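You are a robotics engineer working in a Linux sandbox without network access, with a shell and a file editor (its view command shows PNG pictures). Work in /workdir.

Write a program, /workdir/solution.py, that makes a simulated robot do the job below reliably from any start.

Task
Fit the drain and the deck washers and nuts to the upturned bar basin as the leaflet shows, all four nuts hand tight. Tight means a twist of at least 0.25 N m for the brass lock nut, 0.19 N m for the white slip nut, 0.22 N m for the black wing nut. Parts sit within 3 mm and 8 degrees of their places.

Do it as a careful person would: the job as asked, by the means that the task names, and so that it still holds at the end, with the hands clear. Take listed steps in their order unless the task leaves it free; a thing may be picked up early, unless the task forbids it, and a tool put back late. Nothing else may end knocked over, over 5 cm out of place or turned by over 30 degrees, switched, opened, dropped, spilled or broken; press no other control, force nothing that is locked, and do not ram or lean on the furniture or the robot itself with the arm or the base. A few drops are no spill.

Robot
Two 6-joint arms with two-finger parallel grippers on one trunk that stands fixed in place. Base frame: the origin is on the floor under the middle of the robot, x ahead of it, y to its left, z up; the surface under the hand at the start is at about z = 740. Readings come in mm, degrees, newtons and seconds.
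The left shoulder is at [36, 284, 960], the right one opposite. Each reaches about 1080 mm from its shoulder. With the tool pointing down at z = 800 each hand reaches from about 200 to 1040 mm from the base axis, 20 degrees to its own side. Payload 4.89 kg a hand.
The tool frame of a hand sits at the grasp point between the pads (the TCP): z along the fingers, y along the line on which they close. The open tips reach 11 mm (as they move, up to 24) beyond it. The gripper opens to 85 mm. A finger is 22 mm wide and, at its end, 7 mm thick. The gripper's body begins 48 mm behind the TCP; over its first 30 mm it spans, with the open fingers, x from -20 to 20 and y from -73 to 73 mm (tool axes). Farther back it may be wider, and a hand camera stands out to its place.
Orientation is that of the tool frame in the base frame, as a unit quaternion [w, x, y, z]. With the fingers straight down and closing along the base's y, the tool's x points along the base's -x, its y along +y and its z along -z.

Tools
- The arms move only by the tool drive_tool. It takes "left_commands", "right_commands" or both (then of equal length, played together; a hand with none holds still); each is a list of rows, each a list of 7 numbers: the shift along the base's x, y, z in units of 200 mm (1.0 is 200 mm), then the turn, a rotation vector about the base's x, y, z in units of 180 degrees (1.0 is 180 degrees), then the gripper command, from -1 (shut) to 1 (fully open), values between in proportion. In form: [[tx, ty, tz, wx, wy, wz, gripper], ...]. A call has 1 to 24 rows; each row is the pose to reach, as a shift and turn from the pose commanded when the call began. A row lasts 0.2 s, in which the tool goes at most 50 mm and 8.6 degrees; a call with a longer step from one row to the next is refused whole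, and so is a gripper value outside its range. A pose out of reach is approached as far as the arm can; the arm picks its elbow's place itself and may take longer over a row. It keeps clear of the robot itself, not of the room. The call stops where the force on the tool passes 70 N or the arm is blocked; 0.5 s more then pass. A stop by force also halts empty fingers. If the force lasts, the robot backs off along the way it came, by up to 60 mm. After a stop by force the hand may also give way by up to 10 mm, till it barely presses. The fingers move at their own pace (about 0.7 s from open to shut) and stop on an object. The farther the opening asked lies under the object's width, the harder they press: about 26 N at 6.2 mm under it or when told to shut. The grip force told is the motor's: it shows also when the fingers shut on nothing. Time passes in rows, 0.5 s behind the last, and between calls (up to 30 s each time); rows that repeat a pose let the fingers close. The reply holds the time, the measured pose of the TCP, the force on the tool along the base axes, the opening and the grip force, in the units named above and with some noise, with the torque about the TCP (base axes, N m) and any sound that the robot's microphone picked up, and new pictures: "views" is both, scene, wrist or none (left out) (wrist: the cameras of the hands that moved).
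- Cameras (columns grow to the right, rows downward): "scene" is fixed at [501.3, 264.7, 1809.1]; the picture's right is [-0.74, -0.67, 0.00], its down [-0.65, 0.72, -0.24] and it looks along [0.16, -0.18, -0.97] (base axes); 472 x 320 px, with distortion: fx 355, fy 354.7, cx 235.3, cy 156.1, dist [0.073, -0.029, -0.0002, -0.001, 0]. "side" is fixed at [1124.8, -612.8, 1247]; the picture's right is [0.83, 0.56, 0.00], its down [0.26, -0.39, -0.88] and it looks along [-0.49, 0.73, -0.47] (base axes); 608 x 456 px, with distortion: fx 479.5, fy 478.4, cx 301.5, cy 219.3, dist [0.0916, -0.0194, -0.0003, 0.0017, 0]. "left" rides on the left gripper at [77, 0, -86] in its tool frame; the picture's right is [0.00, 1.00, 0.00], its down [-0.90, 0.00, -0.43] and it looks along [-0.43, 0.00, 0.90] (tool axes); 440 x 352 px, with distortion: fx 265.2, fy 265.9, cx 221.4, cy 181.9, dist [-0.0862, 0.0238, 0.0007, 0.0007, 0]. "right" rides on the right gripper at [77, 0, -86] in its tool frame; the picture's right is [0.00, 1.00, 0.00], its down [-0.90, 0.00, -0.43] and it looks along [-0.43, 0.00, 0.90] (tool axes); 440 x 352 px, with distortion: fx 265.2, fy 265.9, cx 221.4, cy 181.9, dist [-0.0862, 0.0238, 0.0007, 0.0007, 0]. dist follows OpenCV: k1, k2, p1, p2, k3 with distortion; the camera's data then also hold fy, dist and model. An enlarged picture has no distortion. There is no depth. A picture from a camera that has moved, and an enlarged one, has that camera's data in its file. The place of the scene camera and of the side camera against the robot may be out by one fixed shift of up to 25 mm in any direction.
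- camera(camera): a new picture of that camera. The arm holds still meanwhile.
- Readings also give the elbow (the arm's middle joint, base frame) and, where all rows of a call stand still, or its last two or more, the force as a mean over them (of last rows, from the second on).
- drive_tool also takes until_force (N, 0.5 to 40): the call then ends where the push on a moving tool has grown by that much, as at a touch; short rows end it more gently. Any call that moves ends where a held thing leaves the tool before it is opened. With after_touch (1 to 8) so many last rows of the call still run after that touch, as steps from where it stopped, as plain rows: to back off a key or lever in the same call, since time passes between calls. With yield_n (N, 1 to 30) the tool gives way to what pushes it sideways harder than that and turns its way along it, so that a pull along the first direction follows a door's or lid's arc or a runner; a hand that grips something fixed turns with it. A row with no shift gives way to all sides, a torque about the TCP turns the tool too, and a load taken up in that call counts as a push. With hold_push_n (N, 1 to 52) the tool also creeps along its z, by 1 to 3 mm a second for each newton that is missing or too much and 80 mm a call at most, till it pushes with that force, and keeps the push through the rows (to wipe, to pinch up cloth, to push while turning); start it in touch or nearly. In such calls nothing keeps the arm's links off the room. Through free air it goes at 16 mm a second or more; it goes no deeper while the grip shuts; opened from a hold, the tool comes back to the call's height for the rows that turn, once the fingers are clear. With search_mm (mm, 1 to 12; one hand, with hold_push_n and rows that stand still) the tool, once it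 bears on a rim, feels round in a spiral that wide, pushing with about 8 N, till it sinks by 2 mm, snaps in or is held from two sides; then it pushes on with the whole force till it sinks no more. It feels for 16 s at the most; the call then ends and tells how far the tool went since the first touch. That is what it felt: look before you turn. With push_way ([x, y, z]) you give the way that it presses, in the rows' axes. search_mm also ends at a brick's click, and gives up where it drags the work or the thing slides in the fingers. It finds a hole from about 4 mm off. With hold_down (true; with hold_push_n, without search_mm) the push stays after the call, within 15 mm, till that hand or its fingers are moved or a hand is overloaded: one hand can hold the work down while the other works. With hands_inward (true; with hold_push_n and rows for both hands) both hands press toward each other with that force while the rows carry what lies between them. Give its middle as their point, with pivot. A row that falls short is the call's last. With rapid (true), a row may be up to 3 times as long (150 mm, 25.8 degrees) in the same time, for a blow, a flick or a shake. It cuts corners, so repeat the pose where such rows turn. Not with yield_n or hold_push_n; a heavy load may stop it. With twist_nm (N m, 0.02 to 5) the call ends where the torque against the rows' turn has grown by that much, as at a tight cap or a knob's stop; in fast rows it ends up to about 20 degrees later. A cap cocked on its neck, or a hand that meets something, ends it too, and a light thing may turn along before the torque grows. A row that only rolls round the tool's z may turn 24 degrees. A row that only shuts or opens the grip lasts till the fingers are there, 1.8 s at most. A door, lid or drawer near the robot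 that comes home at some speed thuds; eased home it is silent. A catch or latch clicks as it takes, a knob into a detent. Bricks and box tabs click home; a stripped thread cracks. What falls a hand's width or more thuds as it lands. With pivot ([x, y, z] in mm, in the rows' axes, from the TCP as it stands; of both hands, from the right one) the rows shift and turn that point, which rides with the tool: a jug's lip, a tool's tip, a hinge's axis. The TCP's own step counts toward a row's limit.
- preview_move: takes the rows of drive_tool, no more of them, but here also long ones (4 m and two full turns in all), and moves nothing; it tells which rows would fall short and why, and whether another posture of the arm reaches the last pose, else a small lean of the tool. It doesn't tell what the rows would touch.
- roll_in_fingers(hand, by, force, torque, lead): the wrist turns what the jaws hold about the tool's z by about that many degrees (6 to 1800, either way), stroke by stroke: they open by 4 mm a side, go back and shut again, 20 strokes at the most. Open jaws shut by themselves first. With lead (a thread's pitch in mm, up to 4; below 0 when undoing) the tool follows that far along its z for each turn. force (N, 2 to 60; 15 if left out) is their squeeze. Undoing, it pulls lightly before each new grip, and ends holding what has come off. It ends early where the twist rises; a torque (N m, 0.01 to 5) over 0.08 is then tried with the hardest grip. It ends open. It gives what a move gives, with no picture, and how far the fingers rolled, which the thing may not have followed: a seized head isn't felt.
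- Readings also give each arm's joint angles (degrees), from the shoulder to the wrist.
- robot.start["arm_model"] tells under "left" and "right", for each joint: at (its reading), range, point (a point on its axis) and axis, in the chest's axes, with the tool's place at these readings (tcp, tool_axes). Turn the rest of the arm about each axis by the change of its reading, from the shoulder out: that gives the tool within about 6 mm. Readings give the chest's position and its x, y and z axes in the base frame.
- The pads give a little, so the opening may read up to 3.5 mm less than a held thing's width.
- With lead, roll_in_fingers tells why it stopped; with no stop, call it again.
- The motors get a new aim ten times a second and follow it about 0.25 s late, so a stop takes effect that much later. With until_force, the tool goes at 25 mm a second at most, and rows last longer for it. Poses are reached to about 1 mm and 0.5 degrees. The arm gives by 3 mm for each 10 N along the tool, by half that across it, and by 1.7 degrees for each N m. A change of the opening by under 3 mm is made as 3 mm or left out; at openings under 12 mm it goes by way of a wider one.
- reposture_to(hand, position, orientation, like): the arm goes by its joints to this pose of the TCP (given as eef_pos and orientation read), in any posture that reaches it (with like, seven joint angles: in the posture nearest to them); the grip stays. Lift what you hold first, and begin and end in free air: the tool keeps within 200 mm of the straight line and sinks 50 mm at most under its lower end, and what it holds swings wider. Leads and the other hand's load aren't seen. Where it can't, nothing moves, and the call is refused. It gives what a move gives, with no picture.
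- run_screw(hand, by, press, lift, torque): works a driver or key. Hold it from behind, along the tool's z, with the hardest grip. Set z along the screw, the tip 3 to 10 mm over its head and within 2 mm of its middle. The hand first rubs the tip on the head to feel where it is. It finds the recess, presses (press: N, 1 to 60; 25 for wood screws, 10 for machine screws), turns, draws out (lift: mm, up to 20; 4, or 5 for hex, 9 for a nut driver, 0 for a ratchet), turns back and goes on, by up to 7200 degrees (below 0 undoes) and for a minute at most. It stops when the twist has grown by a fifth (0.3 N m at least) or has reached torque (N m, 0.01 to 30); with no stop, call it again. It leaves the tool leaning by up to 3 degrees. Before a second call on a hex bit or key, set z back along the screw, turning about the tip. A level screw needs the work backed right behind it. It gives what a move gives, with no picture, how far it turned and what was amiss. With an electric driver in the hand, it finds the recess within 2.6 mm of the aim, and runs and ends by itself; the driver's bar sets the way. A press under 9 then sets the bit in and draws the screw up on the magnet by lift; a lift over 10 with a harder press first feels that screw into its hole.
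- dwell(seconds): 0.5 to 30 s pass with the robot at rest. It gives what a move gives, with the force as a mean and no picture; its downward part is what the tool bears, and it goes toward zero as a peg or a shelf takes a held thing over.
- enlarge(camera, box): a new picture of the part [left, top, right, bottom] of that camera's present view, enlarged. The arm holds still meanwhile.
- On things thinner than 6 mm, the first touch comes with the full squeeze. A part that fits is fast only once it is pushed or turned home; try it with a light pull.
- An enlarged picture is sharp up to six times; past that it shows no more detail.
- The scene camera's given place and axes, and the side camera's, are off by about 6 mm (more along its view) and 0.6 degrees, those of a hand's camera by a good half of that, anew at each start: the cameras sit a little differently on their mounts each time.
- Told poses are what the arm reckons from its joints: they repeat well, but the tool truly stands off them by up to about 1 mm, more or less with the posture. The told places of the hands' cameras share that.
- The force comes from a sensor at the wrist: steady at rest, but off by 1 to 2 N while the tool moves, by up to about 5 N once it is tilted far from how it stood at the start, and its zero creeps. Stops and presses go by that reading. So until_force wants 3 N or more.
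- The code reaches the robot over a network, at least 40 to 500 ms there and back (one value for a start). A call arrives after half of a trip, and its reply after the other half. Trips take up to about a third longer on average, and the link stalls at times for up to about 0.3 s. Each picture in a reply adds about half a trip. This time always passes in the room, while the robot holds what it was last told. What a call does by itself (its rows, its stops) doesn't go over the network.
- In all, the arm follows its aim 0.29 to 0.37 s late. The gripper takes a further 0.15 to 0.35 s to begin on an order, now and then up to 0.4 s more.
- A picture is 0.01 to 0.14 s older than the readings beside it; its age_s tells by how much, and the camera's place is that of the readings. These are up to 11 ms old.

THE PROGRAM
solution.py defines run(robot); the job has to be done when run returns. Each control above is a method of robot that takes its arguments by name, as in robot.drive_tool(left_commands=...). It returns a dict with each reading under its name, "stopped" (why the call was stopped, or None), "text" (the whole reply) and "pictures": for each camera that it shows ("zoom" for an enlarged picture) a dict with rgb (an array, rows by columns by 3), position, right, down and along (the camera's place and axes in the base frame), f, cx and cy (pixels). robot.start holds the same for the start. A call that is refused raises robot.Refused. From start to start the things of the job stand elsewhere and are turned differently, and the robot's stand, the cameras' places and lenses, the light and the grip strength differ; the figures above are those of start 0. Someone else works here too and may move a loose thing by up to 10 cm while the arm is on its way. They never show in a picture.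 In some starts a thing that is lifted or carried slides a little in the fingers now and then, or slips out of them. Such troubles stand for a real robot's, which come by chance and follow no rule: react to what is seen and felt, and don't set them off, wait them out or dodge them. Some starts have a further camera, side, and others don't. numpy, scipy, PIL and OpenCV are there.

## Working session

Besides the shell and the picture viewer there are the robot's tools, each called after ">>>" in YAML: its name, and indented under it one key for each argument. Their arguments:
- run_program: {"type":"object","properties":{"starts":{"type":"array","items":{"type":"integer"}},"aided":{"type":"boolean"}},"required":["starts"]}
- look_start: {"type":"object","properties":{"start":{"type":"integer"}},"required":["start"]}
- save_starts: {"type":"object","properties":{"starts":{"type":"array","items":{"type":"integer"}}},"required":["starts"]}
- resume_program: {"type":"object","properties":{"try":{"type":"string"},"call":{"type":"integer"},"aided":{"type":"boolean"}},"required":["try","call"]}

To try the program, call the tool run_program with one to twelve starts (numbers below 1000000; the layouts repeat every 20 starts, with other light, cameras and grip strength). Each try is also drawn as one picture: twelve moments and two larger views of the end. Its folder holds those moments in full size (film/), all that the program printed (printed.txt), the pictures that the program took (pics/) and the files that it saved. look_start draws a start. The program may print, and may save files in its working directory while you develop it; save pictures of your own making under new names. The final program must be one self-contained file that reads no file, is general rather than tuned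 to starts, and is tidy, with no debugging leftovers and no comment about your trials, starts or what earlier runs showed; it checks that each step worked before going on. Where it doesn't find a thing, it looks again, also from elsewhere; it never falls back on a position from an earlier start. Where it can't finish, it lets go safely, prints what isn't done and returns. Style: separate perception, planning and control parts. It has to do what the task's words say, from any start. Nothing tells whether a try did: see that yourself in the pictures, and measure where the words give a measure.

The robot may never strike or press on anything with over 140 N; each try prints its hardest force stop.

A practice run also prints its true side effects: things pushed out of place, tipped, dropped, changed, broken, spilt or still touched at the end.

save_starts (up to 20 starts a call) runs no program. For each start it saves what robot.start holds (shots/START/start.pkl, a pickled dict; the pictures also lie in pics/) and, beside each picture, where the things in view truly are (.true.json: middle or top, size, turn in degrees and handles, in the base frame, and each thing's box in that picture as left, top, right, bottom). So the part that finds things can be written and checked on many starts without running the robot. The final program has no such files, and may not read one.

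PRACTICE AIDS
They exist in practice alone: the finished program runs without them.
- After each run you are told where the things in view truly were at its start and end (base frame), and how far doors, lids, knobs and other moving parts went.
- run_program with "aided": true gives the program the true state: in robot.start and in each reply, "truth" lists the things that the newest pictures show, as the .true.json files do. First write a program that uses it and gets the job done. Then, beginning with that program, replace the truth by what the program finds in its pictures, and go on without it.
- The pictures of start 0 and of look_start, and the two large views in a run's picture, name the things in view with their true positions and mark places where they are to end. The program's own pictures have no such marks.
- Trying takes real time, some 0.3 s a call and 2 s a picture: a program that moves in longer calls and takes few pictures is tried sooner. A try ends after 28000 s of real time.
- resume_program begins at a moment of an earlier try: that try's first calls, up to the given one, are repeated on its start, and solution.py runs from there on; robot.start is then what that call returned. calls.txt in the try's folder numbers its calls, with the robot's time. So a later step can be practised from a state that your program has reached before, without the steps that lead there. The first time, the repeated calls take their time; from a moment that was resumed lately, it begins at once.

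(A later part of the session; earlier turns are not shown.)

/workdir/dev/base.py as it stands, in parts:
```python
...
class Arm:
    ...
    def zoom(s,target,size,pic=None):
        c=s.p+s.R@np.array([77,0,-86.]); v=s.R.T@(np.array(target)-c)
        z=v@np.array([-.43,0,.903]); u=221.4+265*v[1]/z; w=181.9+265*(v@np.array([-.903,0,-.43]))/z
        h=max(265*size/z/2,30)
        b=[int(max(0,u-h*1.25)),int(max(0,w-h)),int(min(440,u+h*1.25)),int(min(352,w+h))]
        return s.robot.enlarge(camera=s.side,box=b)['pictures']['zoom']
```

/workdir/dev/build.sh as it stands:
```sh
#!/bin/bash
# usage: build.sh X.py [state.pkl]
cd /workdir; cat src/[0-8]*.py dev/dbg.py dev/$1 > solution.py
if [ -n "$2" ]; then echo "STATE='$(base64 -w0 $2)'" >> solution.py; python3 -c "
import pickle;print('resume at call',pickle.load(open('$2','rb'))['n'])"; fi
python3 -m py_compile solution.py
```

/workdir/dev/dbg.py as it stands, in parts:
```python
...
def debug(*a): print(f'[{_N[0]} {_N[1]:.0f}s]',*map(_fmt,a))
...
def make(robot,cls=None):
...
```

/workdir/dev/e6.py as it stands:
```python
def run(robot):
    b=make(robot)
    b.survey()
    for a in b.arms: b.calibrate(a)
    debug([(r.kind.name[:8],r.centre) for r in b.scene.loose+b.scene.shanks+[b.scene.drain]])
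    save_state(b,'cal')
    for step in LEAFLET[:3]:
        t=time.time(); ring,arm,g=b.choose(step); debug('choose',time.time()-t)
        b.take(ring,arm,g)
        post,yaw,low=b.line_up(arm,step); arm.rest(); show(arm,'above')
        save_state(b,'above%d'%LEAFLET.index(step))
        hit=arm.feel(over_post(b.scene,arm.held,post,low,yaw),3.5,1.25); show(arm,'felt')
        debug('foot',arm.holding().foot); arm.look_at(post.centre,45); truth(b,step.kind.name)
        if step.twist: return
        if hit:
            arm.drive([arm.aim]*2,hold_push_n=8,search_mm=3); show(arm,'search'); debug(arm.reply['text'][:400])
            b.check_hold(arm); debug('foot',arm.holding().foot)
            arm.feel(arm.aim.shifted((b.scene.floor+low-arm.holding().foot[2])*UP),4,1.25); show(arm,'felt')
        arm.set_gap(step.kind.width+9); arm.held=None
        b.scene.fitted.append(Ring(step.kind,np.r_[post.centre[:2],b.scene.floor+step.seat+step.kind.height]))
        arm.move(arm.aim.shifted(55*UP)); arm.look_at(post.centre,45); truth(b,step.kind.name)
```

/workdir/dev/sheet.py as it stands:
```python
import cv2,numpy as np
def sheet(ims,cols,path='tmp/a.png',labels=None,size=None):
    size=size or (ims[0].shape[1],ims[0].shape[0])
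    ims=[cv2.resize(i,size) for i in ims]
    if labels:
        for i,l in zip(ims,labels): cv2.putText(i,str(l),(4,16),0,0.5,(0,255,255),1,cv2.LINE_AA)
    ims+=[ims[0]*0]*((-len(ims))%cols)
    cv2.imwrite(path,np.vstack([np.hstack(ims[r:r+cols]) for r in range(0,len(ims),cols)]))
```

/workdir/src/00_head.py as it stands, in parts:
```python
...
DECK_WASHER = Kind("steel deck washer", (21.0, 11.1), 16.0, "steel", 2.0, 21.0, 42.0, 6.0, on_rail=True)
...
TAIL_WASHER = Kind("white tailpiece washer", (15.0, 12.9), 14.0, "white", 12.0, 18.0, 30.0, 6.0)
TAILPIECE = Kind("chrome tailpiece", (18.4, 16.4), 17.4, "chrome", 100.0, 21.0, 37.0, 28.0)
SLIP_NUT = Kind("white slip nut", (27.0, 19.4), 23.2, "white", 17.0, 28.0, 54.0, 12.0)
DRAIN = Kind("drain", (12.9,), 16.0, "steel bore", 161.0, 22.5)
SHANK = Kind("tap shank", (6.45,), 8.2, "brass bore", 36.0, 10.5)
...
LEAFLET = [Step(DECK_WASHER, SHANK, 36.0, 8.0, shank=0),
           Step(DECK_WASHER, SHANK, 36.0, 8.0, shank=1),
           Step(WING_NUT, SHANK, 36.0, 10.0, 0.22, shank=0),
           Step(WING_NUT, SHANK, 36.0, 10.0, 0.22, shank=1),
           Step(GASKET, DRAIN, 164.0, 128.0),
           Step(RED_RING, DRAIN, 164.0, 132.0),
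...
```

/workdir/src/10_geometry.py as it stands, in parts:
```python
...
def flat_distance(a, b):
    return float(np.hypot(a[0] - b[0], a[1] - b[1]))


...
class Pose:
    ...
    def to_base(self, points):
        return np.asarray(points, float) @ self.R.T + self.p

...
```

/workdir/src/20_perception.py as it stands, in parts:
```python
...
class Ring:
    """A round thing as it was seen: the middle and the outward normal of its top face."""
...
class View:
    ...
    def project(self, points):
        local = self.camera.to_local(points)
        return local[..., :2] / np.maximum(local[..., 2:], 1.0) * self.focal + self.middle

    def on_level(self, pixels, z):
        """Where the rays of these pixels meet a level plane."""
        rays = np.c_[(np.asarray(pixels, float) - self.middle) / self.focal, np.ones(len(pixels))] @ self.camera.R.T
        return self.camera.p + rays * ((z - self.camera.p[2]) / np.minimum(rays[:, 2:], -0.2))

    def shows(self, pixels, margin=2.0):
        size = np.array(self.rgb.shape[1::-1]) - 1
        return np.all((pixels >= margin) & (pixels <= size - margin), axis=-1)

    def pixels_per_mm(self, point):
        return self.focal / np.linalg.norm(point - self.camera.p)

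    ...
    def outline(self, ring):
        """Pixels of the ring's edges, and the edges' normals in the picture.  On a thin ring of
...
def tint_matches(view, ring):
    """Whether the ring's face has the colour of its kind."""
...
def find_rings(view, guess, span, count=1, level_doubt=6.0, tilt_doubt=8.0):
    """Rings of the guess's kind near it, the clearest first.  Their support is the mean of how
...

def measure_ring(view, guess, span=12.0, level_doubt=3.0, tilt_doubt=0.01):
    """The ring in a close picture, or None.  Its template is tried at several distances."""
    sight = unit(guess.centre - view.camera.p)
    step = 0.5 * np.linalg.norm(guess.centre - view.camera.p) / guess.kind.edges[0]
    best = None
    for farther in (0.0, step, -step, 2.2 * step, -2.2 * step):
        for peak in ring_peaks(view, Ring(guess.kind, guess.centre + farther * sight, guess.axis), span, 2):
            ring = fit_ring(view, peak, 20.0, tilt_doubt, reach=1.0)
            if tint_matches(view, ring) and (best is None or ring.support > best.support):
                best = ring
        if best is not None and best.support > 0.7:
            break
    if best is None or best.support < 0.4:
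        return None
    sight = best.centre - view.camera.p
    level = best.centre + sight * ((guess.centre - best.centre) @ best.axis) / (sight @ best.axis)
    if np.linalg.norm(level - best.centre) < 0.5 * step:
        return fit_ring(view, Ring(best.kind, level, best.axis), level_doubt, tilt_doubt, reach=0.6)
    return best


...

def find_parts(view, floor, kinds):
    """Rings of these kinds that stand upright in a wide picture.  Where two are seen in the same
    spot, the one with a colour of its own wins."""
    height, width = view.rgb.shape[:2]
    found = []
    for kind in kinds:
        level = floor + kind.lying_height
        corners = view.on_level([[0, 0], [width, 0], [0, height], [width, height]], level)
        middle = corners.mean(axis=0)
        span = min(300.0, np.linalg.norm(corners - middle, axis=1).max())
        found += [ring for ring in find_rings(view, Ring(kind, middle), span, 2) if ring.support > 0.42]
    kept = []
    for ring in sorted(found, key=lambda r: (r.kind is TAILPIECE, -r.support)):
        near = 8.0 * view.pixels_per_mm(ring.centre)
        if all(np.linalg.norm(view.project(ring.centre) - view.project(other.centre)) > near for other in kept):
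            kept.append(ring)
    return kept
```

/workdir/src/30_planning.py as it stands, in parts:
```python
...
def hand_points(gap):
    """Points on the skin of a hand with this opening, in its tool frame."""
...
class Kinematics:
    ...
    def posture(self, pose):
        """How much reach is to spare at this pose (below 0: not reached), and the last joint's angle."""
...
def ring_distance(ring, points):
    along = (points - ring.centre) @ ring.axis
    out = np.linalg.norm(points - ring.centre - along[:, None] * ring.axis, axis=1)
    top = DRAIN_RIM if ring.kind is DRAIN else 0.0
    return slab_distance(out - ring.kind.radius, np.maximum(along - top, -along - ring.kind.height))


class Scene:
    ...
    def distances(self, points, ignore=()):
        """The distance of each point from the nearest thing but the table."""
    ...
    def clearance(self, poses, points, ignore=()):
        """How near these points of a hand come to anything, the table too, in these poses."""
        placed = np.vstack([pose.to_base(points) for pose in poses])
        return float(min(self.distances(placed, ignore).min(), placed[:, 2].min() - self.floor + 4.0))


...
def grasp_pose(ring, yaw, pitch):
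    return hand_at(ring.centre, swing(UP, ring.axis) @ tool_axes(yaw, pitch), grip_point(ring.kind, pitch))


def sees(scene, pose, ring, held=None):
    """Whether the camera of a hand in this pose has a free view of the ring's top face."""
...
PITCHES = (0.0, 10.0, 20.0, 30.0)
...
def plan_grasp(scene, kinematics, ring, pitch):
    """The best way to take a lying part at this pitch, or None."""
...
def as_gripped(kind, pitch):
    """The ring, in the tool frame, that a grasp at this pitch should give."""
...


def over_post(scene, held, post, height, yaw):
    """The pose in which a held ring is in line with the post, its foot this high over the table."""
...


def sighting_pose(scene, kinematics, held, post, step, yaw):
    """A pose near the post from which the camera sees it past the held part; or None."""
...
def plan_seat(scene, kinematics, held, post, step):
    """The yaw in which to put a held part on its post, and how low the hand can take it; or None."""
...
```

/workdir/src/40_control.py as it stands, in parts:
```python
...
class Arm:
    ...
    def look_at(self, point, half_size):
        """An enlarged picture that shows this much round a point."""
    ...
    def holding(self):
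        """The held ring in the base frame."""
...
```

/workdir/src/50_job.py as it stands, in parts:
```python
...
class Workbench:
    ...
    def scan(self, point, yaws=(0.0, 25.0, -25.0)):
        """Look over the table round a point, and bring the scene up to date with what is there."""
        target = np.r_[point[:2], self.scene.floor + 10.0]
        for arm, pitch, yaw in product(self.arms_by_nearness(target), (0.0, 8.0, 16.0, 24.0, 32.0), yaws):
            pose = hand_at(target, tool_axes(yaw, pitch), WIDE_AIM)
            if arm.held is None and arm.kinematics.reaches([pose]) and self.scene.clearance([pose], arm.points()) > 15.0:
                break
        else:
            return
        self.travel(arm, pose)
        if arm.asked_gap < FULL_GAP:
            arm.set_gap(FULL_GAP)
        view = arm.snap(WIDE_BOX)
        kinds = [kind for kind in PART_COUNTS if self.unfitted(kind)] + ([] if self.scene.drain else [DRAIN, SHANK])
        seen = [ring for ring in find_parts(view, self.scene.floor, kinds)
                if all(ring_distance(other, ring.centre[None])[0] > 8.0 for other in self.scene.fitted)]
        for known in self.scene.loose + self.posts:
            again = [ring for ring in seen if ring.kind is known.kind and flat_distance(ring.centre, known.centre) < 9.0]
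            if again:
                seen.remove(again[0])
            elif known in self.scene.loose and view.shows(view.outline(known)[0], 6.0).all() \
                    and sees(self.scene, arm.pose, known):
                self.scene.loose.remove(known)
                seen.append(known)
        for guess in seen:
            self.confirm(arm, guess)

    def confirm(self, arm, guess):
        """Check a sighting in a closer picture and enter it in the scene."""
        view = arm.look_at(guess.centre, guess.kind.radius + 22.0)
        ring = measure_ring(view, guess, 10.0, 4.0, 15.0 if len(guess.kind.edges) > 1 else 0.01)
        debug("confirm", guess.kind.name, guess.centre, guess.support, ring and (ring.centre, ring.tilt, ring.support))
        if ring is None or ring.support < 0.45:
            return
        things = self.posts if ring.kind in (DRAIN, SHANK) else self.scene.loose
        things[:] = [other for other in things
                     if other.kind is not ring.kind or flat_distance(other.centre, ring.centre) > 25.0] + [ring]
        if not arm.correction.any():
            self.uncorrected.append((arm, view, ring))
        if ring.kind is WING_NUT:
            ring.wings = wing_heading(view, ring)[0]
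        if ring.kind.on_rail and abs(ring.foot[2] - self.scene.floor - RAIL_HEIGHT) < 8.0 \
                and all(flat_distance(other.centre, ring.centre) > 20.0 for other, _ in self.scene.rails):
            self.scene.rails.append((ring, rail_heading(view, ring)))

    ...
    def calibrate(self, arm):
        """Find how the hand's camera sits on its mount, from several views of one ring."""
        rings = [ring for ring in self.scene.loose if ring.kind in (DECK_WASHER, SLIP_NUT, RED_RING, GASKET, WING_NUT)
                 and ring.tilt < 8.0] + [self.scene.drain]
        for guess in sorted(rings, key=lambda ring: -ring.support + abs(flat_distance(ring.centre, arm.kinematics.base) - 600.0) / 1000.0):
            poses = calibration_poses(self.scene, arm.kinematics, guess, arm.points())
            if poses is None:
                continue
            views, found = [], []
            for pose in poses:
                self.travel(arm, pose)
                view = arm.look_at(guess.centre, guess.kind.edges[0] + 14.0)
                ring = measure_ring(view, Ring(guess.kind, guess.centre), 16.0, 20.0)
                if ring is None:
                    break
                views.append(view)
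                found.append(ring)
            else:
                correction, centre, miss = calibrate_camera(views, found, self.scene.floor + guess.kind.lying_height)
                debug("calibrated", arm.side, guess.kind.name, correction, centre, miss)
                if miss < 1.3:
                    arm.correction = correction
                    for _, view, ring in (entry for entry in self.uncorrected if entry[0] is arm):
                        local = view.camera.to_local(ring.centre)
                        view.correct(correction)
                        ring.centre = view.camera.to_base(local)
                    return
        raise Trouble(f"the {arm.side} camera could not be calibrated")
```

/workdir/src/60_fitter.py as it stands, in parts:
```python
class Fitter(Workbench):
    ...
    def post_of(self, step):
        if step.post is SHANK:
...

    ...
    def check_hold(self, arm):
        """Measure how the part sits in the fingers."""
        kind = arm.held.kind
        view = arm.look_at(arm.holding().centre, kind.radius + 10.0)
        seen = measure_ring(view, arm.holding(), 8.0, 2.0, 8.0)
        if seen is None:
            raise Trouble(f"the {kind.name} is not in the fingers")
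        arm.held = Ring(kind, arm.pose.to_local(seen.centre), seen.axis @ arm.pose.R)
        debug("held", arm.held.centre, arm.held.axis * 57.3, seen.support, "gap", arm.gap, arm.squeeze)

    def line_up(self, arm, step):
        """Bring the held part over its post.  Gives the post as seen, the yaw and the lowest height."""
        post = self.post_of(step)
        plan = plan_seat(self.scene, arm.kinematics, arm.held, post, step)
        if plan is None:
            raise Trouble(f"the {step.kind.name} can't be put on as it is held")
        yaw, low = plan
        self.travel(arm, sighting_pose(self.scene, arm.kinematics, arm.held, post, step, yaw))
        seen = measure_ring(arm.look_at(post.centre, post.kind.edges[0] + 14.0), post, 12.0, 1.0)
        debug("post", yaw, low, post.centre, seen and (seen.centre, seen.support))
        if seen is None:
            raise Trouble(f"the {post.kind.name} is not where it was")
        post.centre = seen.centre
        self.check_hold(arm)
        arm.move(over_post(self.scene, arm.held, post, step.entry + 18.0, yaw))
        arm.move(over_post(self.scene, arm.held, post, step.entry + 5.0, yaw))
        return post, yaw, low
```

```bash
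cd /workdir && cut -c1-260 runs/010_start4/printed.txt | grep -v confirm | head -70; ls runs/010_start4/pics | grep png | tail -22 | tr '\n' ' '
```

```text
[78 128s] calibrated left black wing nut [ 3.87 -0.56  3.58 -0.24 -0.02 -0.25] [852.73 442.62 776.66] 0.47
[93 152s] calibrated right white slip nut [ 0.74  0.79 -8.82 -0.21 -0.53 -0.12] [ 774.96 -327.17  756.66] 0.24
[93 152s] ((black dr, [644.65 308.65 755.47]), (red fric, [739.62 311.38 754.62]), (black wi, [853.03 442.65 775.12]), (brass lo, [754.06 442.82 753.68]), (white ta, [557.23 351.16 751.27]), (white sl, [ 775.27 -327.01  757.4 ]), (black wi, [ 863.88 -195.14  7
[93 152s] STATE cal
[93 152s] choose 0.84
[96 158s] hover steel deck washer right Grasp(yaw=np.float64(0.0), pitch=0.0, opening=56.0, cost=np.float64(-6.5)) ([ 657.82 -179.58  753.78], 0.16, 0.99)
[99 163s] closed 42.00 36.60 [1.5 0.1 0.6]
[99 163s] expect [ 0.18 -0.12 16.02] [ 0.  0. -1.]
[101 164s] held [-0.07  0.44 16.37] [  0.21  -0.05 -57.3 ] 0.88 gap 42.00 36.20
[103 168s] post -40.00 13.89 [640.41 124.11 775.57] ([639.87 123.55 775.75], 1.00)
[104 168s] held [ 0.    0.44 16.27] [ -0.04  -0.04 -57.3 ] 0.85 gap 42.00 35.90
[107 172s] above p [639.4 123.3 799.5] yaw -40.13 F [ 0.7 -0.2  0.6] T [0.02 0.09 0.03] gap 42.00 36.20 
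[107 172s] STATE above0
[108 177s] felt p [639.8 123.4 772.6] yaw -40.13 F [0.3 1.  0.3] T [-0.15  0.04  0.03] gap 42.00 36.40 
[108 177s] foot [640.06 123.78 754.33]
[109 177s] TRUTH (((640.00, 124.00, 756.00), -130.00, 0), ((726.00, -180.00, 753.00), -90.00, 0))
[112 180s] TRUTH (((640.00, 124.00, 749.00), -130.00, 0), ((726.00, -180.00, 753.00), -90.00, 0))
[112 180s] choose 0.86
[115 186s] hover steel deck washer right Grasp(yaw=np.float64(0.0), pitch=0.0, opening=56.0, cost=np.float64(-6.5)) ([ 725.7  -179.69  753.64], 0.04, 1.00)
[118 191s] closed 42.00 35.80 [ 0.2  0.4 -0.2]
[118 191s] expect [ 0.1  -0.12 16.36] [ 0.  0. -1.]
[120 192s] held [-0.38  0.43 16.63] [  0.13   0.17 -57.3 ] 0.89 gap 42.00 35.90
[122 195s] post -40.00 13.89 [659.69 -26.5  781.75] ([660.69 -23.24 781.33], 0.64)
[123 195s] held [-0.45  0.4  16.75] [  0.17   0.01 -57.3 ] 0.86 gap 42.00 36.00
[126 198s] above p [660.  -22.8 799.5] yaw -39.88 F [0.4 0.6 0.1] T [-0.08  0.05  0.  ] gap 42.00 36.70 
[126 198s] STATE above1
[127 200s] felt p [660.1 -23.  794.3] yaw -39.88 F [0.6 0.6 1.4] T [-0.09  0.07  0.01] gap 42.00 35.80 stopped in row 8 (right hand): the force on the tool changed by as much as was asked; the commanded pose now l
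[127 200s] foot [660.69 -23.02 775.55]
[128 200s] TRUTH (((640.00, 124.00, 749.00), -130.00, 0), ((660.00, -23.00, 777.00), -130.00, 0))
[129 206s] search p [662.  -24.3 788.2] yaw -39.62 F [1.5 0.8 0.8] T [-0.08  0.11  0.02] gap 42.00 35.60 stopped in row 2 (right hand): it sank and bears again, or is held from two sides; the commanded pose is now t
[129 206s] time_s: 205.9
left_eef_pos: [430.2, 429.9, 1090.1]
left_orientation: [0.0, -0.001, 1.0, 0.0]
left_wrist_force: [0.0, 0.7, 0.0]
left_mean force: [-0.12, 0.74, 0.18]
left_torque: [-0.09, 0.03, 0.03]
left_finger_gap: 85.1
left_grasp_force: 0.0
left_joint angles: [-22.7, -20.0, 0.0, 114.0, 94.0, 90.1, -22.6]
left_elbow: [-72.0, 357.0, 1359.0]
right_eef_pos: [662.0, -24.3, 788.2]
right_orientation: [0.
[130 206s] held [-0.69  0.4  19.41] [  6.99  -0.6  -56.87] 0.56 gap 42.00 35.60
[130 206s] foot [662.84 -24.65 766.78]
[131 208s] felt p [662.  -24.3 788.2] yaw -39.62 F [0.9 0.8 1.2] T [-0.09  0.12  0.01] gap 42.00 36.10 stopped in row 3 (right hand): the force on the tool changed by as much as was asked; the commanded pose now l
[134 210s] TRUTH (((640.00, 124.00, 749.00), -130.00, 0), ((663.00, -25.00, 749.00), -128.00, 0))
[134 210s] choose 0.80
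[138 220s] hover black wing nut left Grasp(yaw=np.float64(30.650517932334388), pitch=0.0, opening=44.0, cost=np.float64(-5.989158034461093)) ([852.86 442.43 776.32], 0.24, 0.97)
[141 225s] closed 30.00 36.50 [ 0.2  0.4 -0.2]
[141 225s] expect [-0.05  0.15  7.58] [ 0. -0. -1.]
[143 226s] held [0.22 0.31 7.28] [  0.18  -0.03 -57.3 ] 0.91 gap 30.00 35.90
[145 232s] post 0.00 10.00 [639.87 123.55 775.75] ([639.99 123.78 776.39], 1.00)
Traceback (most recent call last):
  File "solution.py", line 1172, in run
    post,yaw,low=b.line_up(arm,step); arm.rest(); show(arm,'above')
                 ~~~~~~~~~^^^^^^^^^^
  File "solution.py", line 1115, in line_up
    self.check_hold(arm)
    ~~~~~~~~~~~~~~~^^^^^
  File "solution.py", line 1098, in check_hold
    raise Trouble(f"the {kind.name} is not in the fingers")
<run_path>.Trouble: the black wing nut is not in the fingers
105_zoom.png 107_zoom.png 110_zoom.png 112_zoom.png 115_zoom.png 118_zoom.png 124_zoom.png 126_zoom.png 127_zoom.png 133_zoom.png 137_zoom.png 140_zoom.png 146_zoom.png 148_zoom.png 149_zoom.png 154_zoom.png 157_zoom.png 161_zoom.png 166_zoom.png 171_zoom.png 174_zoom.png 175_zoom.png 
```

View /workdir/runs/010_start4/film.png

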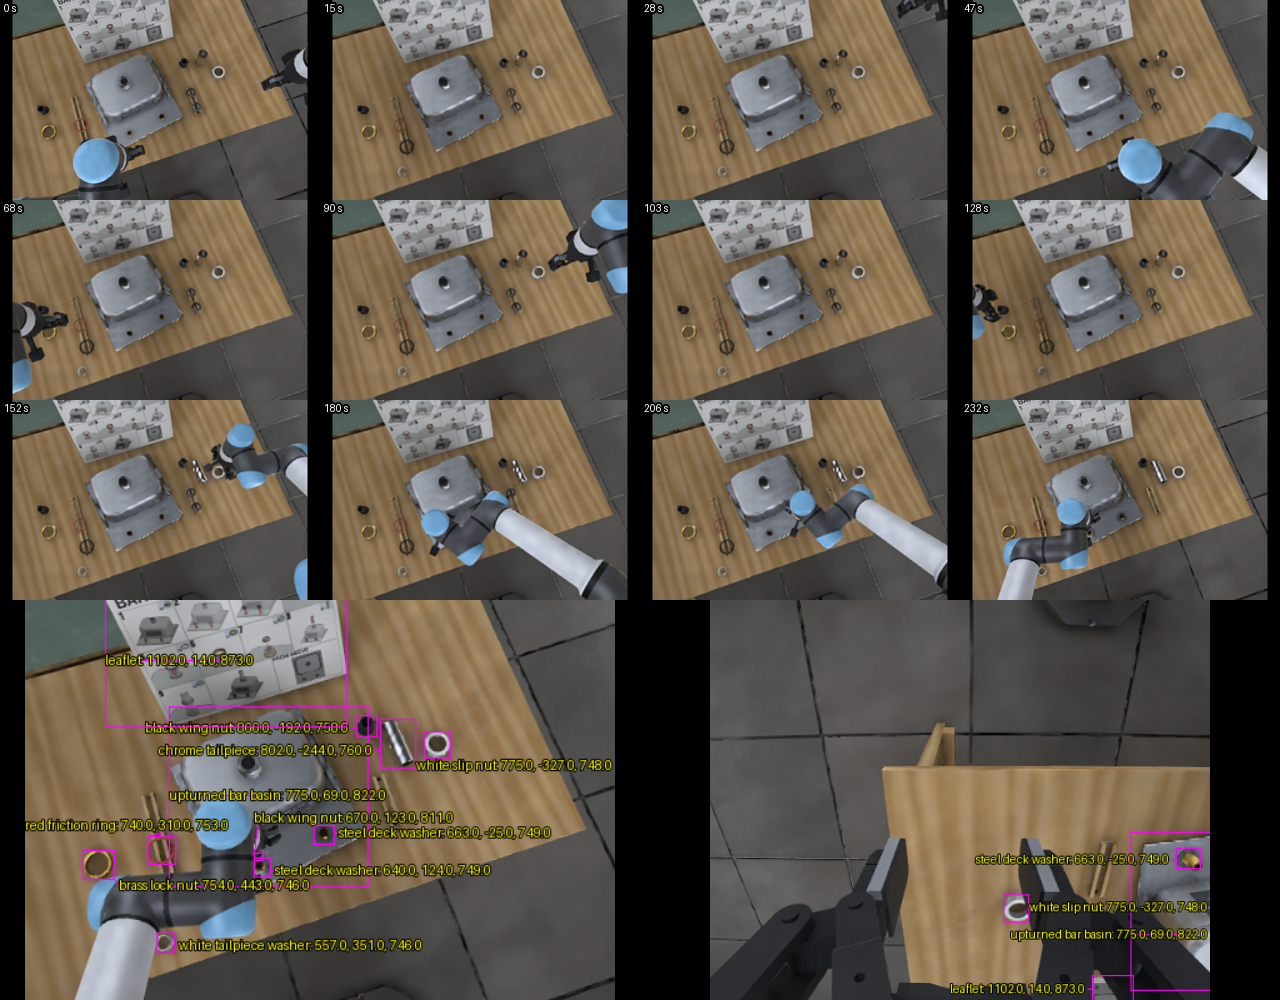

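```bash
cd /workdir && cut -c1-200 runs/010_start4/printed.txt | grep confirm; grep -a "red fric," runs/010_start4/printed.txt; cd dev; python3 - <<'E'
from sheet import *
import glob,os
fs=sorted(glob.glob('runs/010_start4/pics/*zoom.png'))
print([os.path.basename(f)[:3] for f in fs])
sel=[f for f in fs if 20<=int(os.path.basename(f)[:3])<=50][:14]+fs[-10:]
sheet([cv2.imread(f) for f in sel],6,labels=[os.path.basename(f)[:3] for f in sel],size=(264,211))
E
```

```text
[4 3s] confirm black drain gasket [642.51 304.89 757.94] 0.91 ([642.51 305.   758.57], 1.12, 0.87)
[5 3s] confirm red friction ring [738.51 307.91 755.48] 0.75 ([737.48 307.39 757.34], 0.20, 0.92)
[6 3s] confirm tap shank [641.08 119.56 776.31] 0.59 ([637.65 120.44 778.31], 0.39, 1.00)
[9 8s] confirm drain [814.43  70.79 903.04] 0.97 ([814.16  71.28 904.5 ], 1.19, 1.00)
[12 13s] confirm black wing nut [851.08 438.74 775.63] 0.83 ([850.34 439.2  778.13], 0.76, 0.96)
[13 13s] confirm brass lock nut [751.28 439.46 755.55] 0.76 ([751.28 439.78 757.1 ], 1.40, 0.88)
[16 18s] confirm white tailpiece washer [554.44 346.67 751.38] 0.79 ([554.1  347.86 754.2 ], 0.42, 0.95)
[22 28s] confirm white slip nut [ 776.21 -325.28  752.12] 0.92 ([ 776.61 -324.01  750.37], 0.47, 0.93)
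[25 33s] confirm black wing nut [ 864.95 -192.29  770.21] 0.81 ([ 865.63 -192.12  766.68], 1.17, 0.96)
[26 33s] confirm black wing nut [ 871.58 -284.85  776.71] 0.48 None
[29 38s] confirm steel deck washer [ 657.19 -176.31  749.75] 0.90 ([ 658.79 -175.97  745.93], 1.24, 0.98)
[30 38s] confirm tap shank [661.05 -23.8  773.95] 0.87 ([661.11 -23.36 774.16], 4.29, 1.00)
[31 38s] confirm steel deck washer [ 723.35 -176.07  751.06] 0.85 ([ 727.24 -175.81  744.66], 0.57, 0.97)
[38 51s] confirm white slip nut [881.2  123.72 760.46] 0.44 None
[39 51s] confirm white tailpiece washer [1121.4   153.39  750.98] 0.44 None
[45 66s] confirm black wing nut [828.96 429.35 777.  ] 0.44 None
[59 94s] confirm black wing nut [ 872.85 -253.98  776.36] 0.43 None
[93 152s] ((black dr, [644.65 308.65 755.47]), (red fric, [739.62 311.38 754.62]), (black wi, [853.03 442.65 775.12]), (brass lo, [754.06 442.82 753.68]), (white ta, [557.23 351.16 751.27]), (white sl, [ 775.27 -327.01  757.4 ]), (black wi, [ 863.88 -195.14  775.61]), (steel de, [ 657.16 -179.36  754.94]), (steel de, [ 725.62 -179.35  753.92]), (tap shan, [640.41 124.11 775.57]), (tap shan, [659.69 -26.5  781.75]), (drain, [816.58  74.86 901.48]))
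['003', '004', '005', '007', '009', '010', '013', '014', '015', '018', '019', '023', '026', '027', '029', '030', '032', '034', '035', '036', '038', '040', '043', '045', '046', '048', '052', '054', '055', '058', '061', '063', '067', '070', '072', '073', '076', '079', '083', '085', '087', '090', '092', '094', '097', '101', '103', '105', '107', '110', '112', '115', '118', '124', '126', '127', '133', '137', '140', '146', '148', '149', '154', '157', '161', '166', '171', '174', '175']
```

View /workdir/tmp/a.png

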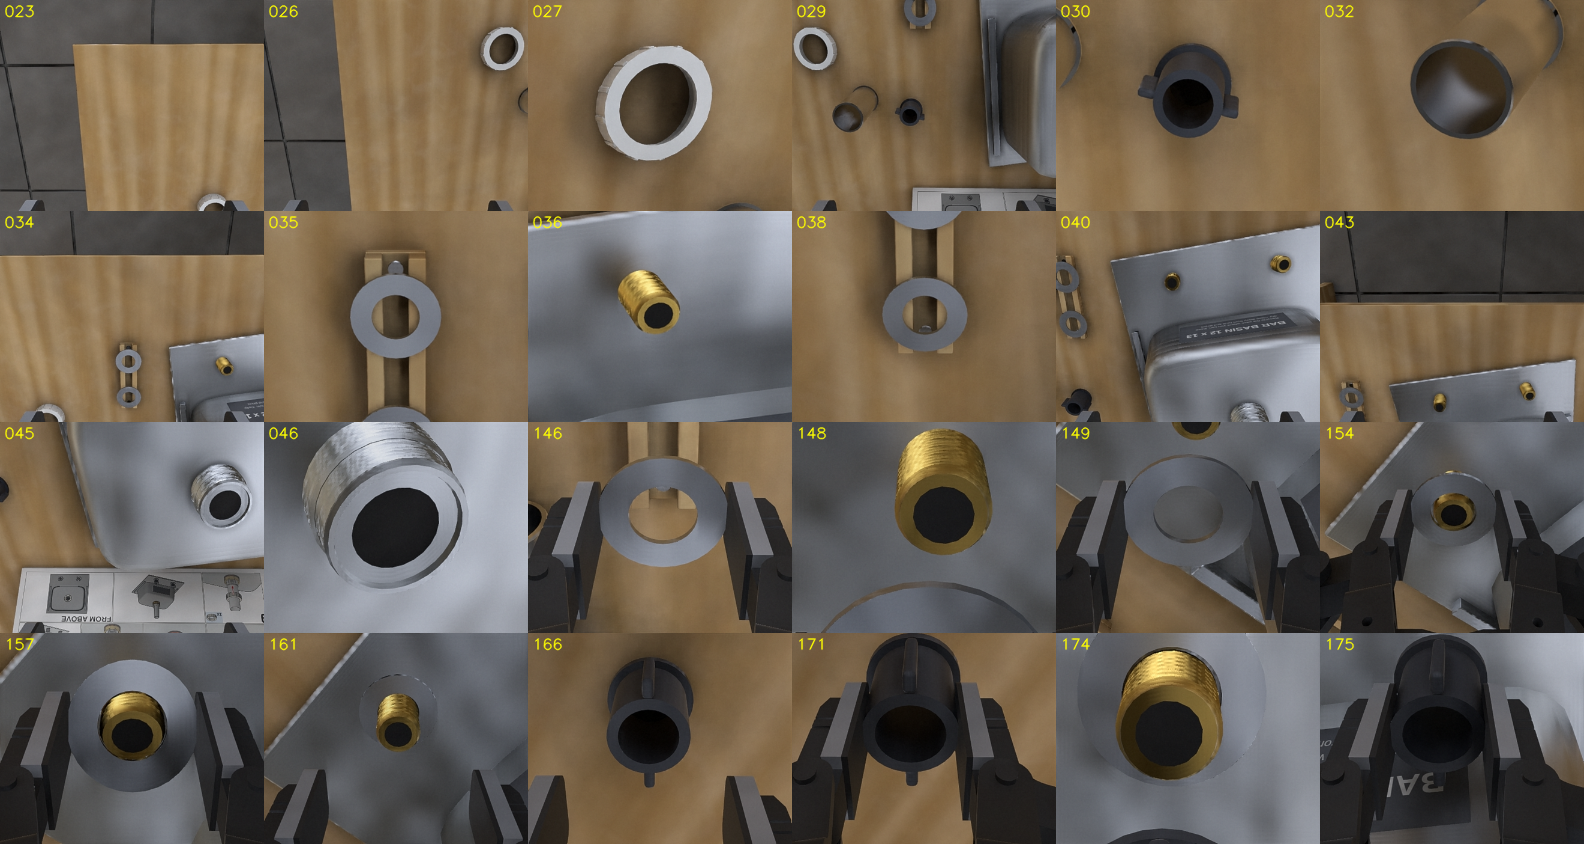

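```bash
cd /workdir && python3 - <<'E'
p='src/20_perception.py'; s=open(p).read()
a=s.index('def find_parts')
s=s[:a]+'''def find_parts(view, floor, kinds):
    """Spots in a wide picture where a ring of these kinds may stand upright: for each, the rings
    that it may be, the clearest first."""
    height, width = view.rgb.shape[:2]
    found = []
    for kind in kinds:
        corners = view.on_level([[0, 0], [width, 0], [0, height], [width, height]], floor + kind.lying_height)
        middle = corners.mean(axis=0)
        span = min(300.0, np.linalg.norm(corners - middle, axis=1).max())
        found += [ring for ring in find_rings(view, Ring(kind, middle), span, 2) if ring.support > 0.42]
    spots = []
    for ring in sorted(found, key=lambda r: -r.support):
        near = 8.0 * view.pixels_per_mm(ring.centre)
        same = [spot for spot in spots if np.linalg.norm(view.project(ring.centre) - view.project(spot[0].centre)) < near]
        if same:
            same[0].append(ring)
        else:
            spots.append([ring])
    return spots
'''
s=s.replace('''def measure_ring(view, guess, span=12.0, level_doubt=3.0, tilt_doubt=0.01):
    """The ring in a close picture, or None.  Its template is tried at several distances."""''','''def measure_ring(view, guess, span=12.0, level_doubt=3.0, tilt_doubt=0.01, any_tint=False):
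    """The ring in a close picture, or None.  Its template is tried at several distances; where it
    is found at about the guess's level, it is drawn toward that level."""''')
s=s.replace("if tint_matches(view, ring) and (best is None","if (any_tint or tint_matches(view, ring)) and (best is None")
open(p,'w').write(s)

p='src/50_job.py'; s=open(p).read()
a=s.index("        seen = [ring for ring in find_parts"); b=s.index("        things = self.posts if")
s=s[:a]+'''        spots = [spot for spot in find_parts(view, self.scene.floor, kinds)
                 if all(ring_distance(other, spot[0].centre[None])[0] > 8.0 for other in self.scene.fitted)]
        for known in self.scene.loose + self.posts:
            again = [spot for spot in spots for ring in spot
                     if ring.kind is known.kind and flat_distance(ring.centre, known.centre) < 9.0]
            if again:
                spots.remove(again[0])
            elif known in self.scene.loose and view.shows(view.outline(known)[0], 6.0).all() \\
                    and sees(self.scene, arm.pose, known):
                self.scene.loose.remove(known)
                spots.append([known])
        for spot in spots:
            self.confirm(arm, spot)

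    def confirm(self, arm, guesses):
        """Tell from a closer picture which of these rings is at a spot, and enter it in the scene."""
        view = arm.look_at(guesses[0].centre, guesses[0].kind.radius + 24.0)
        rings = [measure_ring(view, guess, 10.0, 4.0, 15.0 if len(guess.kind.edges) > 1 else 0.01) for guess in guesses]
        debug("confirm", [(guess.kind.name, guess.support, ring and (ring.centre, ring.tilt, ring.support)) for guess, ring in zip(guesses, rings)])
        rings = [ring for ring in rings if ring is not None and ring.support > (0.65 if ring.kind is TAILPIECE else 0.45)]
        if not rings:
            return
        ring = max(rings, key=lambda r: r.support)
'''+s[b:]
s=s.replace('''                        ring.centre = view.camera.to_base(local)
''','''                        ring.centre = view.camera.to_base(local)
                        level = self.scene.floor + ring.kind.lying_height
                        if ring.kind in (DRAIN, SHANK) or abs(ring.centre[2] - level) < 4.0:
                            ring.centre = view.on_level([view.project(ring.centre)], level)[0]
''')
open(p,'w').write(s)
p='src/60_fitter.py'; s=open(p).read()
s=s.replace("measure_ring(view, arm.holding(), 8.0, 2.0, 8.0)","measure_ring(view, arm.holding(), 8.0, 2.0, 8.0, any_tint=True)")
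s=s.replace("post, 12.0, 1.0)","post, 12.0, 0.3)")
open(p,'w').write(s)
E
cat > dev/lib.py <<'E'
import sys,glob,pickle,time,json,base64
exec(''.join(open(f).read() for f in sorted(glob.glob('/workdir/src/[0-8]*.py')))+open('/workdir/dev/dbg.py').read())
from sheet import sheet
class Fake:
    Refused=Exception
    def __init__(s,st): s.start=st
    def dwell(s,**k): return s.start
def load(path):
    global STATE
    STATE=base64.b64encode(open(path,'rb').read()); st=pickle.load(open(path,'rb'))
    return make(Fake(st['start']))
def picture(png):
    d=json.load(open(png.replace('.png','.json'))); d['rgb']=cv2.imread(png)[...,::-1]; return d
E
cd dev; python3 - <<'E'
from lib import *
b=load('runs/010_start1/state_cal.pkl')
step=LEAFLET[1]; post=b.post_of(step); arm=b.arms[1]
ring=[r for r in b.scene.loose if r.kind is DECK_WASHER][0]
print(ring.centre,plan_grasp(b.scene,arm.kinematics,ring,0))
held=as_gripped(DECK_WASHER,0)
print(plan_seat(b.scene,arm.kinematics,held,post,step))
for yaw in range(-160,161,40):
    pose=over_post(b.scene,held,post,14,yaw)
    print(yaw,arm.kinematics.posture(pose),b.scene.clearance([pose],hand_points(51)),sighting_pose(b.scene,arm.kinematics,held,post,step,yaw) is not None)
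pose=grasp_pose(ring,0,0)
for r in b.scene.loose: print(r.kind.name,ring_distance(r,pose.to_base(hand_points(56))).min())
print(open('runs/010_start4/pics/175_zoom.json').read())
E
```

```text
[ 608.77 -129.49  754.23] None
(np.float64(40.0), np.float64(13.894736842105264))
-160 (np.float64(227.56382883524793), np.float64(-171.46180030411494)) -10.628527200371536 False
-120 (np.float64(227.56382883524793), np.float64(148.53819969588506)) 3.461826167508889 True
-80 (np.float64(227.56382883524793), np.float64(108.53819969588506)) 3.461826167508889 True
-40 (np.float64(227.56382883524793), np.float64(68.53819969588506)) 3.461826167508889 True
0 (np.float64(227.56382883524793), np.float64(28.538199695885055)) 3.461826167508889 True
40 (np.float64(227.56382883524793), np.float64(-11.461800304114945)) 3.461826167508889 True
80 (np.float64(227.56382883524793), np.float64(-51.461800304114945)) 3.461826167508889 True
120 (np.float64(227.56382883524793), np.float64(-91.46180030411492)) 3.461826167508889 True
160 (np.float64(227.56382883524793), np.float64(-131.46180030411492)) -10.628527200371536 True
red friction ring 408.8673526610921
white tailpiece washer 367.2982862688125
brass lock nut 575.864115164899
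black drain gasket 403.5669223586537
black wing nut 553.1506590281004
white slip nut 127.9436437494057
black wing nut 115.72907546451461
steel deck washer 7.0
steel deck washer 42.513144435007774
chrome tailpiece -9.31115332015473
{"position": [594.1, 122.4, 925.1], "right": [-0.0034, 1.0, 0.0022], "down": [0.9052, 0.0021, 0.4248], "along": [0.4248, 0.0034, -0.9052], "f": 624.0, "cx": 217.4, "cy": 16.4, "age_s": 0.024}
```

```bash
cd /workdir && sed -i 's/"chrome", 100.0, 21.0, 37.0, 28.0)/"chrome", 100.0, 19.0, 37.0, 28.0)/' src/00_head.py && sed -i 's/^PITCHES = .*/PITCHES = (0.0, 12.0, -12.0, 22.0, -22.0, 30.0)/' src/30_planning.py && cd dev && python3 - <<'E'
from lib import *
b=load('runs/010_start1/state_cal.pkl')
step=LEAFLET[1]; post=b.post_of(step); arm=b.arms[1]
ring=[r for r in b.scene.loose if r.kind is DECK_WASHER][0]
for p in PITCHES: print(p,plan_grasp(b.scene,arm.kinematics,ring,p),plan_seat(b.scene,arm.kinematics,as_gripped(DECK_WASHER,p),post,step))
E
cd ..; python3 - <<'E'
p='/workdir/dev/e6.py'; s=open(p).read()
s=s.replace("debug(arm.reply['text'][:400])","debug(arm.reply['stopped'],arm.reply['text'][-300:])")
open(p,'w').write(s)
E
dev/build.sh e6.py
```

```text
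0.0 None (np.float64(40.0), np.float64(13.894736842105264))
12.0 Grasp(yaw=np.float64(-20.0), pitch=12.0, opening=56.0, cost=np.float64(-1.2823724896512043)) None
-12.0 Grasp(yaw=np.float64(20.0), pitch=-12.0, opening=56.0, cost=np.float64(-1.2823416676250854)) None
22.0 Grasp(yaw=np.float64(-10.0), pitch=22.0, opening=56.0, cost=np.float64(-4.339925658766838)) None
-22.0 Grasp(yaw=np.float64(10.0), pitch=-22.0, opening=56.0, cost=np.float64(-2.4770371591002287)) None
30.0 Grasp(yaw=np.float64(-10.0), pitch=30.0, opening=56.0, cost=np.float64(-4.605929450814788)) None
```

>>> run_program:
  starts: [1,4]
  aided: true

```text
start 1: the program crashed; ended at 125 s after 81 calls; force stops 0; side effects: none; picture: runs/011_start1/film.png
truly, at the start (base frame, mm): upturned bar basin middle [730.0, 91.0, 822.0], turned -94.0 degrees; black drain gasket middle [600.0, 360.0, 754.0], turned -90.0 degrees; red friction ring middle [698.0, 358.0, 753.0], turned -88.0 degrees; white tailpiece washer middle [518.0, 303.0, 746.0], turned 131.0 degrees; chrome tailpiece middle [610.0, -204.0, 790.0], turned 140.0 degrees; steel deck washer middle [608.0, -130.0, 753.0], turned -90.0 degrees; steel deck washer middle [676.0, -130.0, 753.0], turned -90.0 degrees; brass lock nut middle [779.0, 513.0, 746.0], turned 179.0 degrees; white slip nut middle [633.0, -337.0, 748.0], turned -139.0 degrees; black wing nut middle [620.0, 507.0, 758.0], turned 54.0 degrees; black wing nut middle [748.0, -233.0, 758.0], turned -131.0 degrees
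truly, at the end (base frame, mm): upturned bar basin middle [730.0, 91.0, 822.0], turned -94.0 degrees; black drain gasket middle [600.0, 360.0, 754.0], turned -90.0 degrees; red friction ring middle [698.0, 358.0, 753.0], turned -88.0 degrees; white tailpiece washer middle [518.0, 303.0, 746.0], turned 131.0 degrees; chrome tailpiece middle [610.0, -204.0, 790.0], turned 140.0 degrees; steel deck washer middle [608.0, -130.0, 753.0], turned -90.0 degrees; steel deck washer middle [611.0, 175.0, 749.0], turned -50.0 degrees; brass lock nut middle [779.0, 513.0, 746.0], turned 179.0 degrees; white slip nut middle [633.0, -337.0, 748.0], turned -139.0 degrees; black wing nut middle [620.0, 507.0, 758.0], turned 54.0 degrees; black wing nut middle [748.0, -233.0, 758.0], turned -131.0 degrees; leaflet middle [1031.0, 99.0, 873.0], turned -89.0 degrees
9, 0.97)))
[31 44s] confirm ((steel deck washer, 0.91, ([ 607.82 -126.8   753.91], 0.56, 0.95)))
[32 44s] confirm ((chrome tailpiece, 0.71, ([ 609.06 -200.82  839.84], 0.40, 0.93)))
[47 69s] calibrated left black wing nut [-0.3  -1.61 -3.69 -0.14 -0.14  0.4 ] [620.09 506.86 776.55] 0.52
[62 92s] calibrated right white slip nut [-2.85  2.94  0.39  0.26 -0.03  0.06] [ 634.03 -336.97  757.26] 0.29
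[62 92s] ((red fric, [698.65 358.63 754.  ]), (white ta, [518.2  304.27 752.  ]), (brass lo, [779.46 513.28 753.  ]), (black dr, [599.79 360.35 756.  ]), (black wi, [619.94 506.97 776.  ]), (white sl, [ 633.88 -337.55  757.  ]), (black wi, [ 748.96 -233.02  776.  ]), (steel de, [ 676.89 -129.63  754.  ]), (steel de, [ 608.97 -129.8   754.  ]), (chrome t, [ 610.52 -203.86  840.  ]), (tap shan, [611.01 175.84 776.  ]), (tap shan, [599.74  25.91 776.  ]), (drain, [771.95  88.06 901.  ]))
[62 92s] STATE cal
[62 92s] choose 1.47
[65 100s] hover steel deck washer right Grasp(yaw=np.float64(0.0), pitch=0.0, opening=56.0, cost=np.float64(-6.5)) ([ 677.16 -129.34  754.29], 0.21, 0.99)
[68 106s] closed 41.90 31.00 [-0.6  0.4  0.3]
[68 106s] expect [ 0.    0.13 16.71] [ 0. -0. -1.]
[70 107s] held [-0.15  0.43 16.77] [  0.28  -0.27 -57.3 ] 0.93 gap 41.90 31.20
[72 112s] post 40.00 13.89 [611.01 175.84 776.  ] ([611.73 176.   775.95], 0.85)
[73 112s] held [-0.26  0.44 16.91] [  0.33  -0.35 -57.3 ] 0.86 gap 41.90 31.20
[76 116s] above p [611.7 175.5 799.6] yaw 39.88 F [-0.5  0.2  0.1] T [-0.03 -0.06 -0.01] gap 41.90 31.80 
[76 116s] STATE above0
[77 121s] felt p [612.  175.6 772.9] yaw 39.88 F [-0.3  0.2  0.5] T [-0.03 -0.06  0.01] gap 41.90 31.20 
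[77 121s] foot [611.92 176.   753.99]
[78 121s] TRUTH (((608.00, -130.00, 753.00), -90.00, 0), ((611.00, 175.00, 755.00), -50.00, 0))
[81 124s] TRUTH (((608.00, -130.00, 753.00), -90.00, 0), ((611.00, 175.00, 749.00), -50.00, 0))
Traceback (most recent call last):
  File "solution.py", line 1178, in run
    t=time.time(); ring,arm,g=b.choose(step); debug('choose',time.time()-t)
                              ~~~~~~~~^^^^^^
  File "solution.py", line 1074, in choose
    raise Trouble(f"no way was found to take the {step.kind.name} to its place")
<run_path>.Trouble: no way was found to take the steel deck washer to its place

start 4: the program ran to its end; ended at 171 s after 117 calls; force stops 0; side effects: barsink wing0 is still touched; picture: runs/011_start4/film.png
truly, at the start (base frame, mm): upturned bar basin middle [775.0, 69.0, 822.0], turned -81.0 degrees; black drain gasket middle [645.0, 307.0, 754.0], turned -88.0 degrees; red friction ring middle [740.0, 310.0, 753.0], turned -90.0 degrees; white tailpiece washer middle [557.0, 351.0, 746.0], turned -112.0 degrees; chrome tailpiece middle [848.0, -267.0, 790.0], turned 3.0 degrees; steel deck washer middle [658.0, -180.0, 753.0], turned -90.0 degrees; steel deck washer middle [726.0, -180.0, 753.0], turned -90.0 degrees; brass lock nut middle [754.0, 443.0, 746.0], turned -142.0 degrees; white slip nut middle [775.0, -327.0, 748.0], turned 75.0 degrees; black wing nut middle [853.0, 442.0, 758.0], turned 31.0 degrees; black wing nut middle [864.0, -195.0, 758.0], turned -104.0 degrees
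truly, at the end (base frame, mm): upturned bar basin middle [775.0, 68.0, 822.0], turned -81.0 degrees; black drain gasket middle [645.0, 307.0, 754.0], turned -88.0 degrees; red friction ring middle [740.0, 310.0, 753.0], turned -90.0 degrees; white tailpiece washer middle [557.0, 351.0, 746.0], turned -112.0 degrees; chrome tailpiece middle [848.0, -267.0, 790.0], turned 3.0 degrees; steel deck washer middle [640.0, 124.0, 749.0], turned -130.0 degrees; steel deck washer middle [663.0, -25.0, 749.0], turned -89.0 degrees; brass lock nut middle [754.0, 443.0, 746.0], turned -142.0 degrees; white slip nut middle [775.0, -327.0, 748.0], turned 75.0 degrees; black wing nut middle [640.0, 123.0, 775.0], turned -2.0 degrees; black wing nut middle [864.0, -195.0, 758.0], turned -104.0 degrees
2 17.12] [  0.29   0.07 -57.3 ] 0.88 gap 42.00 36.50
[76 108s] above p [639.2 123.7 800.1] yaw -40.24 F [0.6 0.2 0.5] T [-0.04  0.08  0.02] gap 42.00 36.30 
[76 108s] STATE above0
[77 113s] felt p [639.2 123.9 773.3] yaw -40.24 F [ 0.5  0.5 -0.1] T [-0.07  0.05  0.01] gap 42.00 35.90 
[77 113s] foot [639.53 124.17 754.18]
[78 113s] TRUTH (((640.00, 124.00, 756.00), -130.00, 0), ((726.00, -180.00, 753.00), -90.00, 0))
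[81 115s] TRUTH (((640.00, 124.00, 749.00), -130.00, 0), ((726.00, -180.00, 753.00), -90.00, 0))
[81 115s] choose 0.88
[84 121s] hover steel deck washer right Grasp(yaw=np.float64(0.0), pitch=0.0, opening=56.0, cost=np.float64(-6.5)) ([ 725.33 -179.51  753.68], 0.21, 1.00)
[87 126s] closed 42.00 36.60 [0.6 0.4 0. ]
[87 126s] expect [ 0.03 -0.24 16.82] [-0.  0. -1.]
[89 127s] held [-0.51  0.42 16.96] [ -0.11  -0.05 -57.3 ] 0.89 gap 42.00 36.00
[91 130s] post 0.00 13.89 [661.7  -24.62 776.  ] ([662.32 -24.68 775.99], 1.00)
[92 130s] held [-0.47  0.43 16.91] [ -0.22   0.05 -57.3 ] 0.81 gap 42.00 36.40
[95 133s] above p [661.7 -24.9 800.1] yaw -0.11 F [0.5 0.2 0.4] T [-0.01  0.07  0.02] gap 42.00 36.10 
[95 133s] STATE above1
[96 138s] felt p [662.  -25.1 773.2] yaw -0.11 F [0.7 0.4 0.3] T [-0.05  0.08  0.02] gap 42.00 36.20 
[96 138s] foot [662.54 -24.68 754.29]
[97 138s] TRUTH (((640.00, 124.00, 749.00), -130.00, 0), ((663.00, -25.00, 756.00), -90.00, 0))
[100 141s] TRUTH (((640.00, 124.00, 749.00), -130.00, 0), ((663.00, -25.00, 749.00), -89.00, 0))
[100 141s] choose 0.80
[104 151s] hover black wing nut left Grasp(yaw=np.float64(32.17520870441386), pitch=0.0, opening=44.0, cost=np.float64(-5.9637465215931025)) ([852.92 442.56 776.51], 0.15, 0.97)
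[107 156s] closed 30.00 36.40 [0.5 0.9 0. ]
[107 156s] expect [-0.25 -0.2   8.39] [ 0.  0. -1.]
[109 157s] held [0.3  0.44 8.46] [  0.01   0.08 -57.3 ] 0.92 gap 30.00 36.10
[111 162s] post 0.00 10.00 [639.33 123.75 776.  ] ([639.88 123.72 776.06], 1.00)
[112 162s] held [0.38 0.43 8.32] [  0.03  -0.11 -57.3 ] 0.82 gap 30.00 35.60
[115 166s] above p [640.3 122.9 825.3] yaw 0.23 F [ 0.3  0.  -0.3] T [-0.01  0.02  0.03] gap 30.00 36.30 
[115 166s] STATE above2
[116 171s] felt p [640.  123.7 801.9] yaw -0.34 F [ 0.2  0.  -3.2] T [ 0.04 -0.05  0.03] gap 30.00 35.90 stopped in row 21 (left hand): the force on the tool changed by as much as was asked; the commanded pose now l
[116 171s] foot [639.47 123.85 757.58]
[117 171s] TRUTH (((640.00, 123.00, 775.00), -2.00, 0), ((864.00, -195.00, 758.00), -104.00, 0))
```

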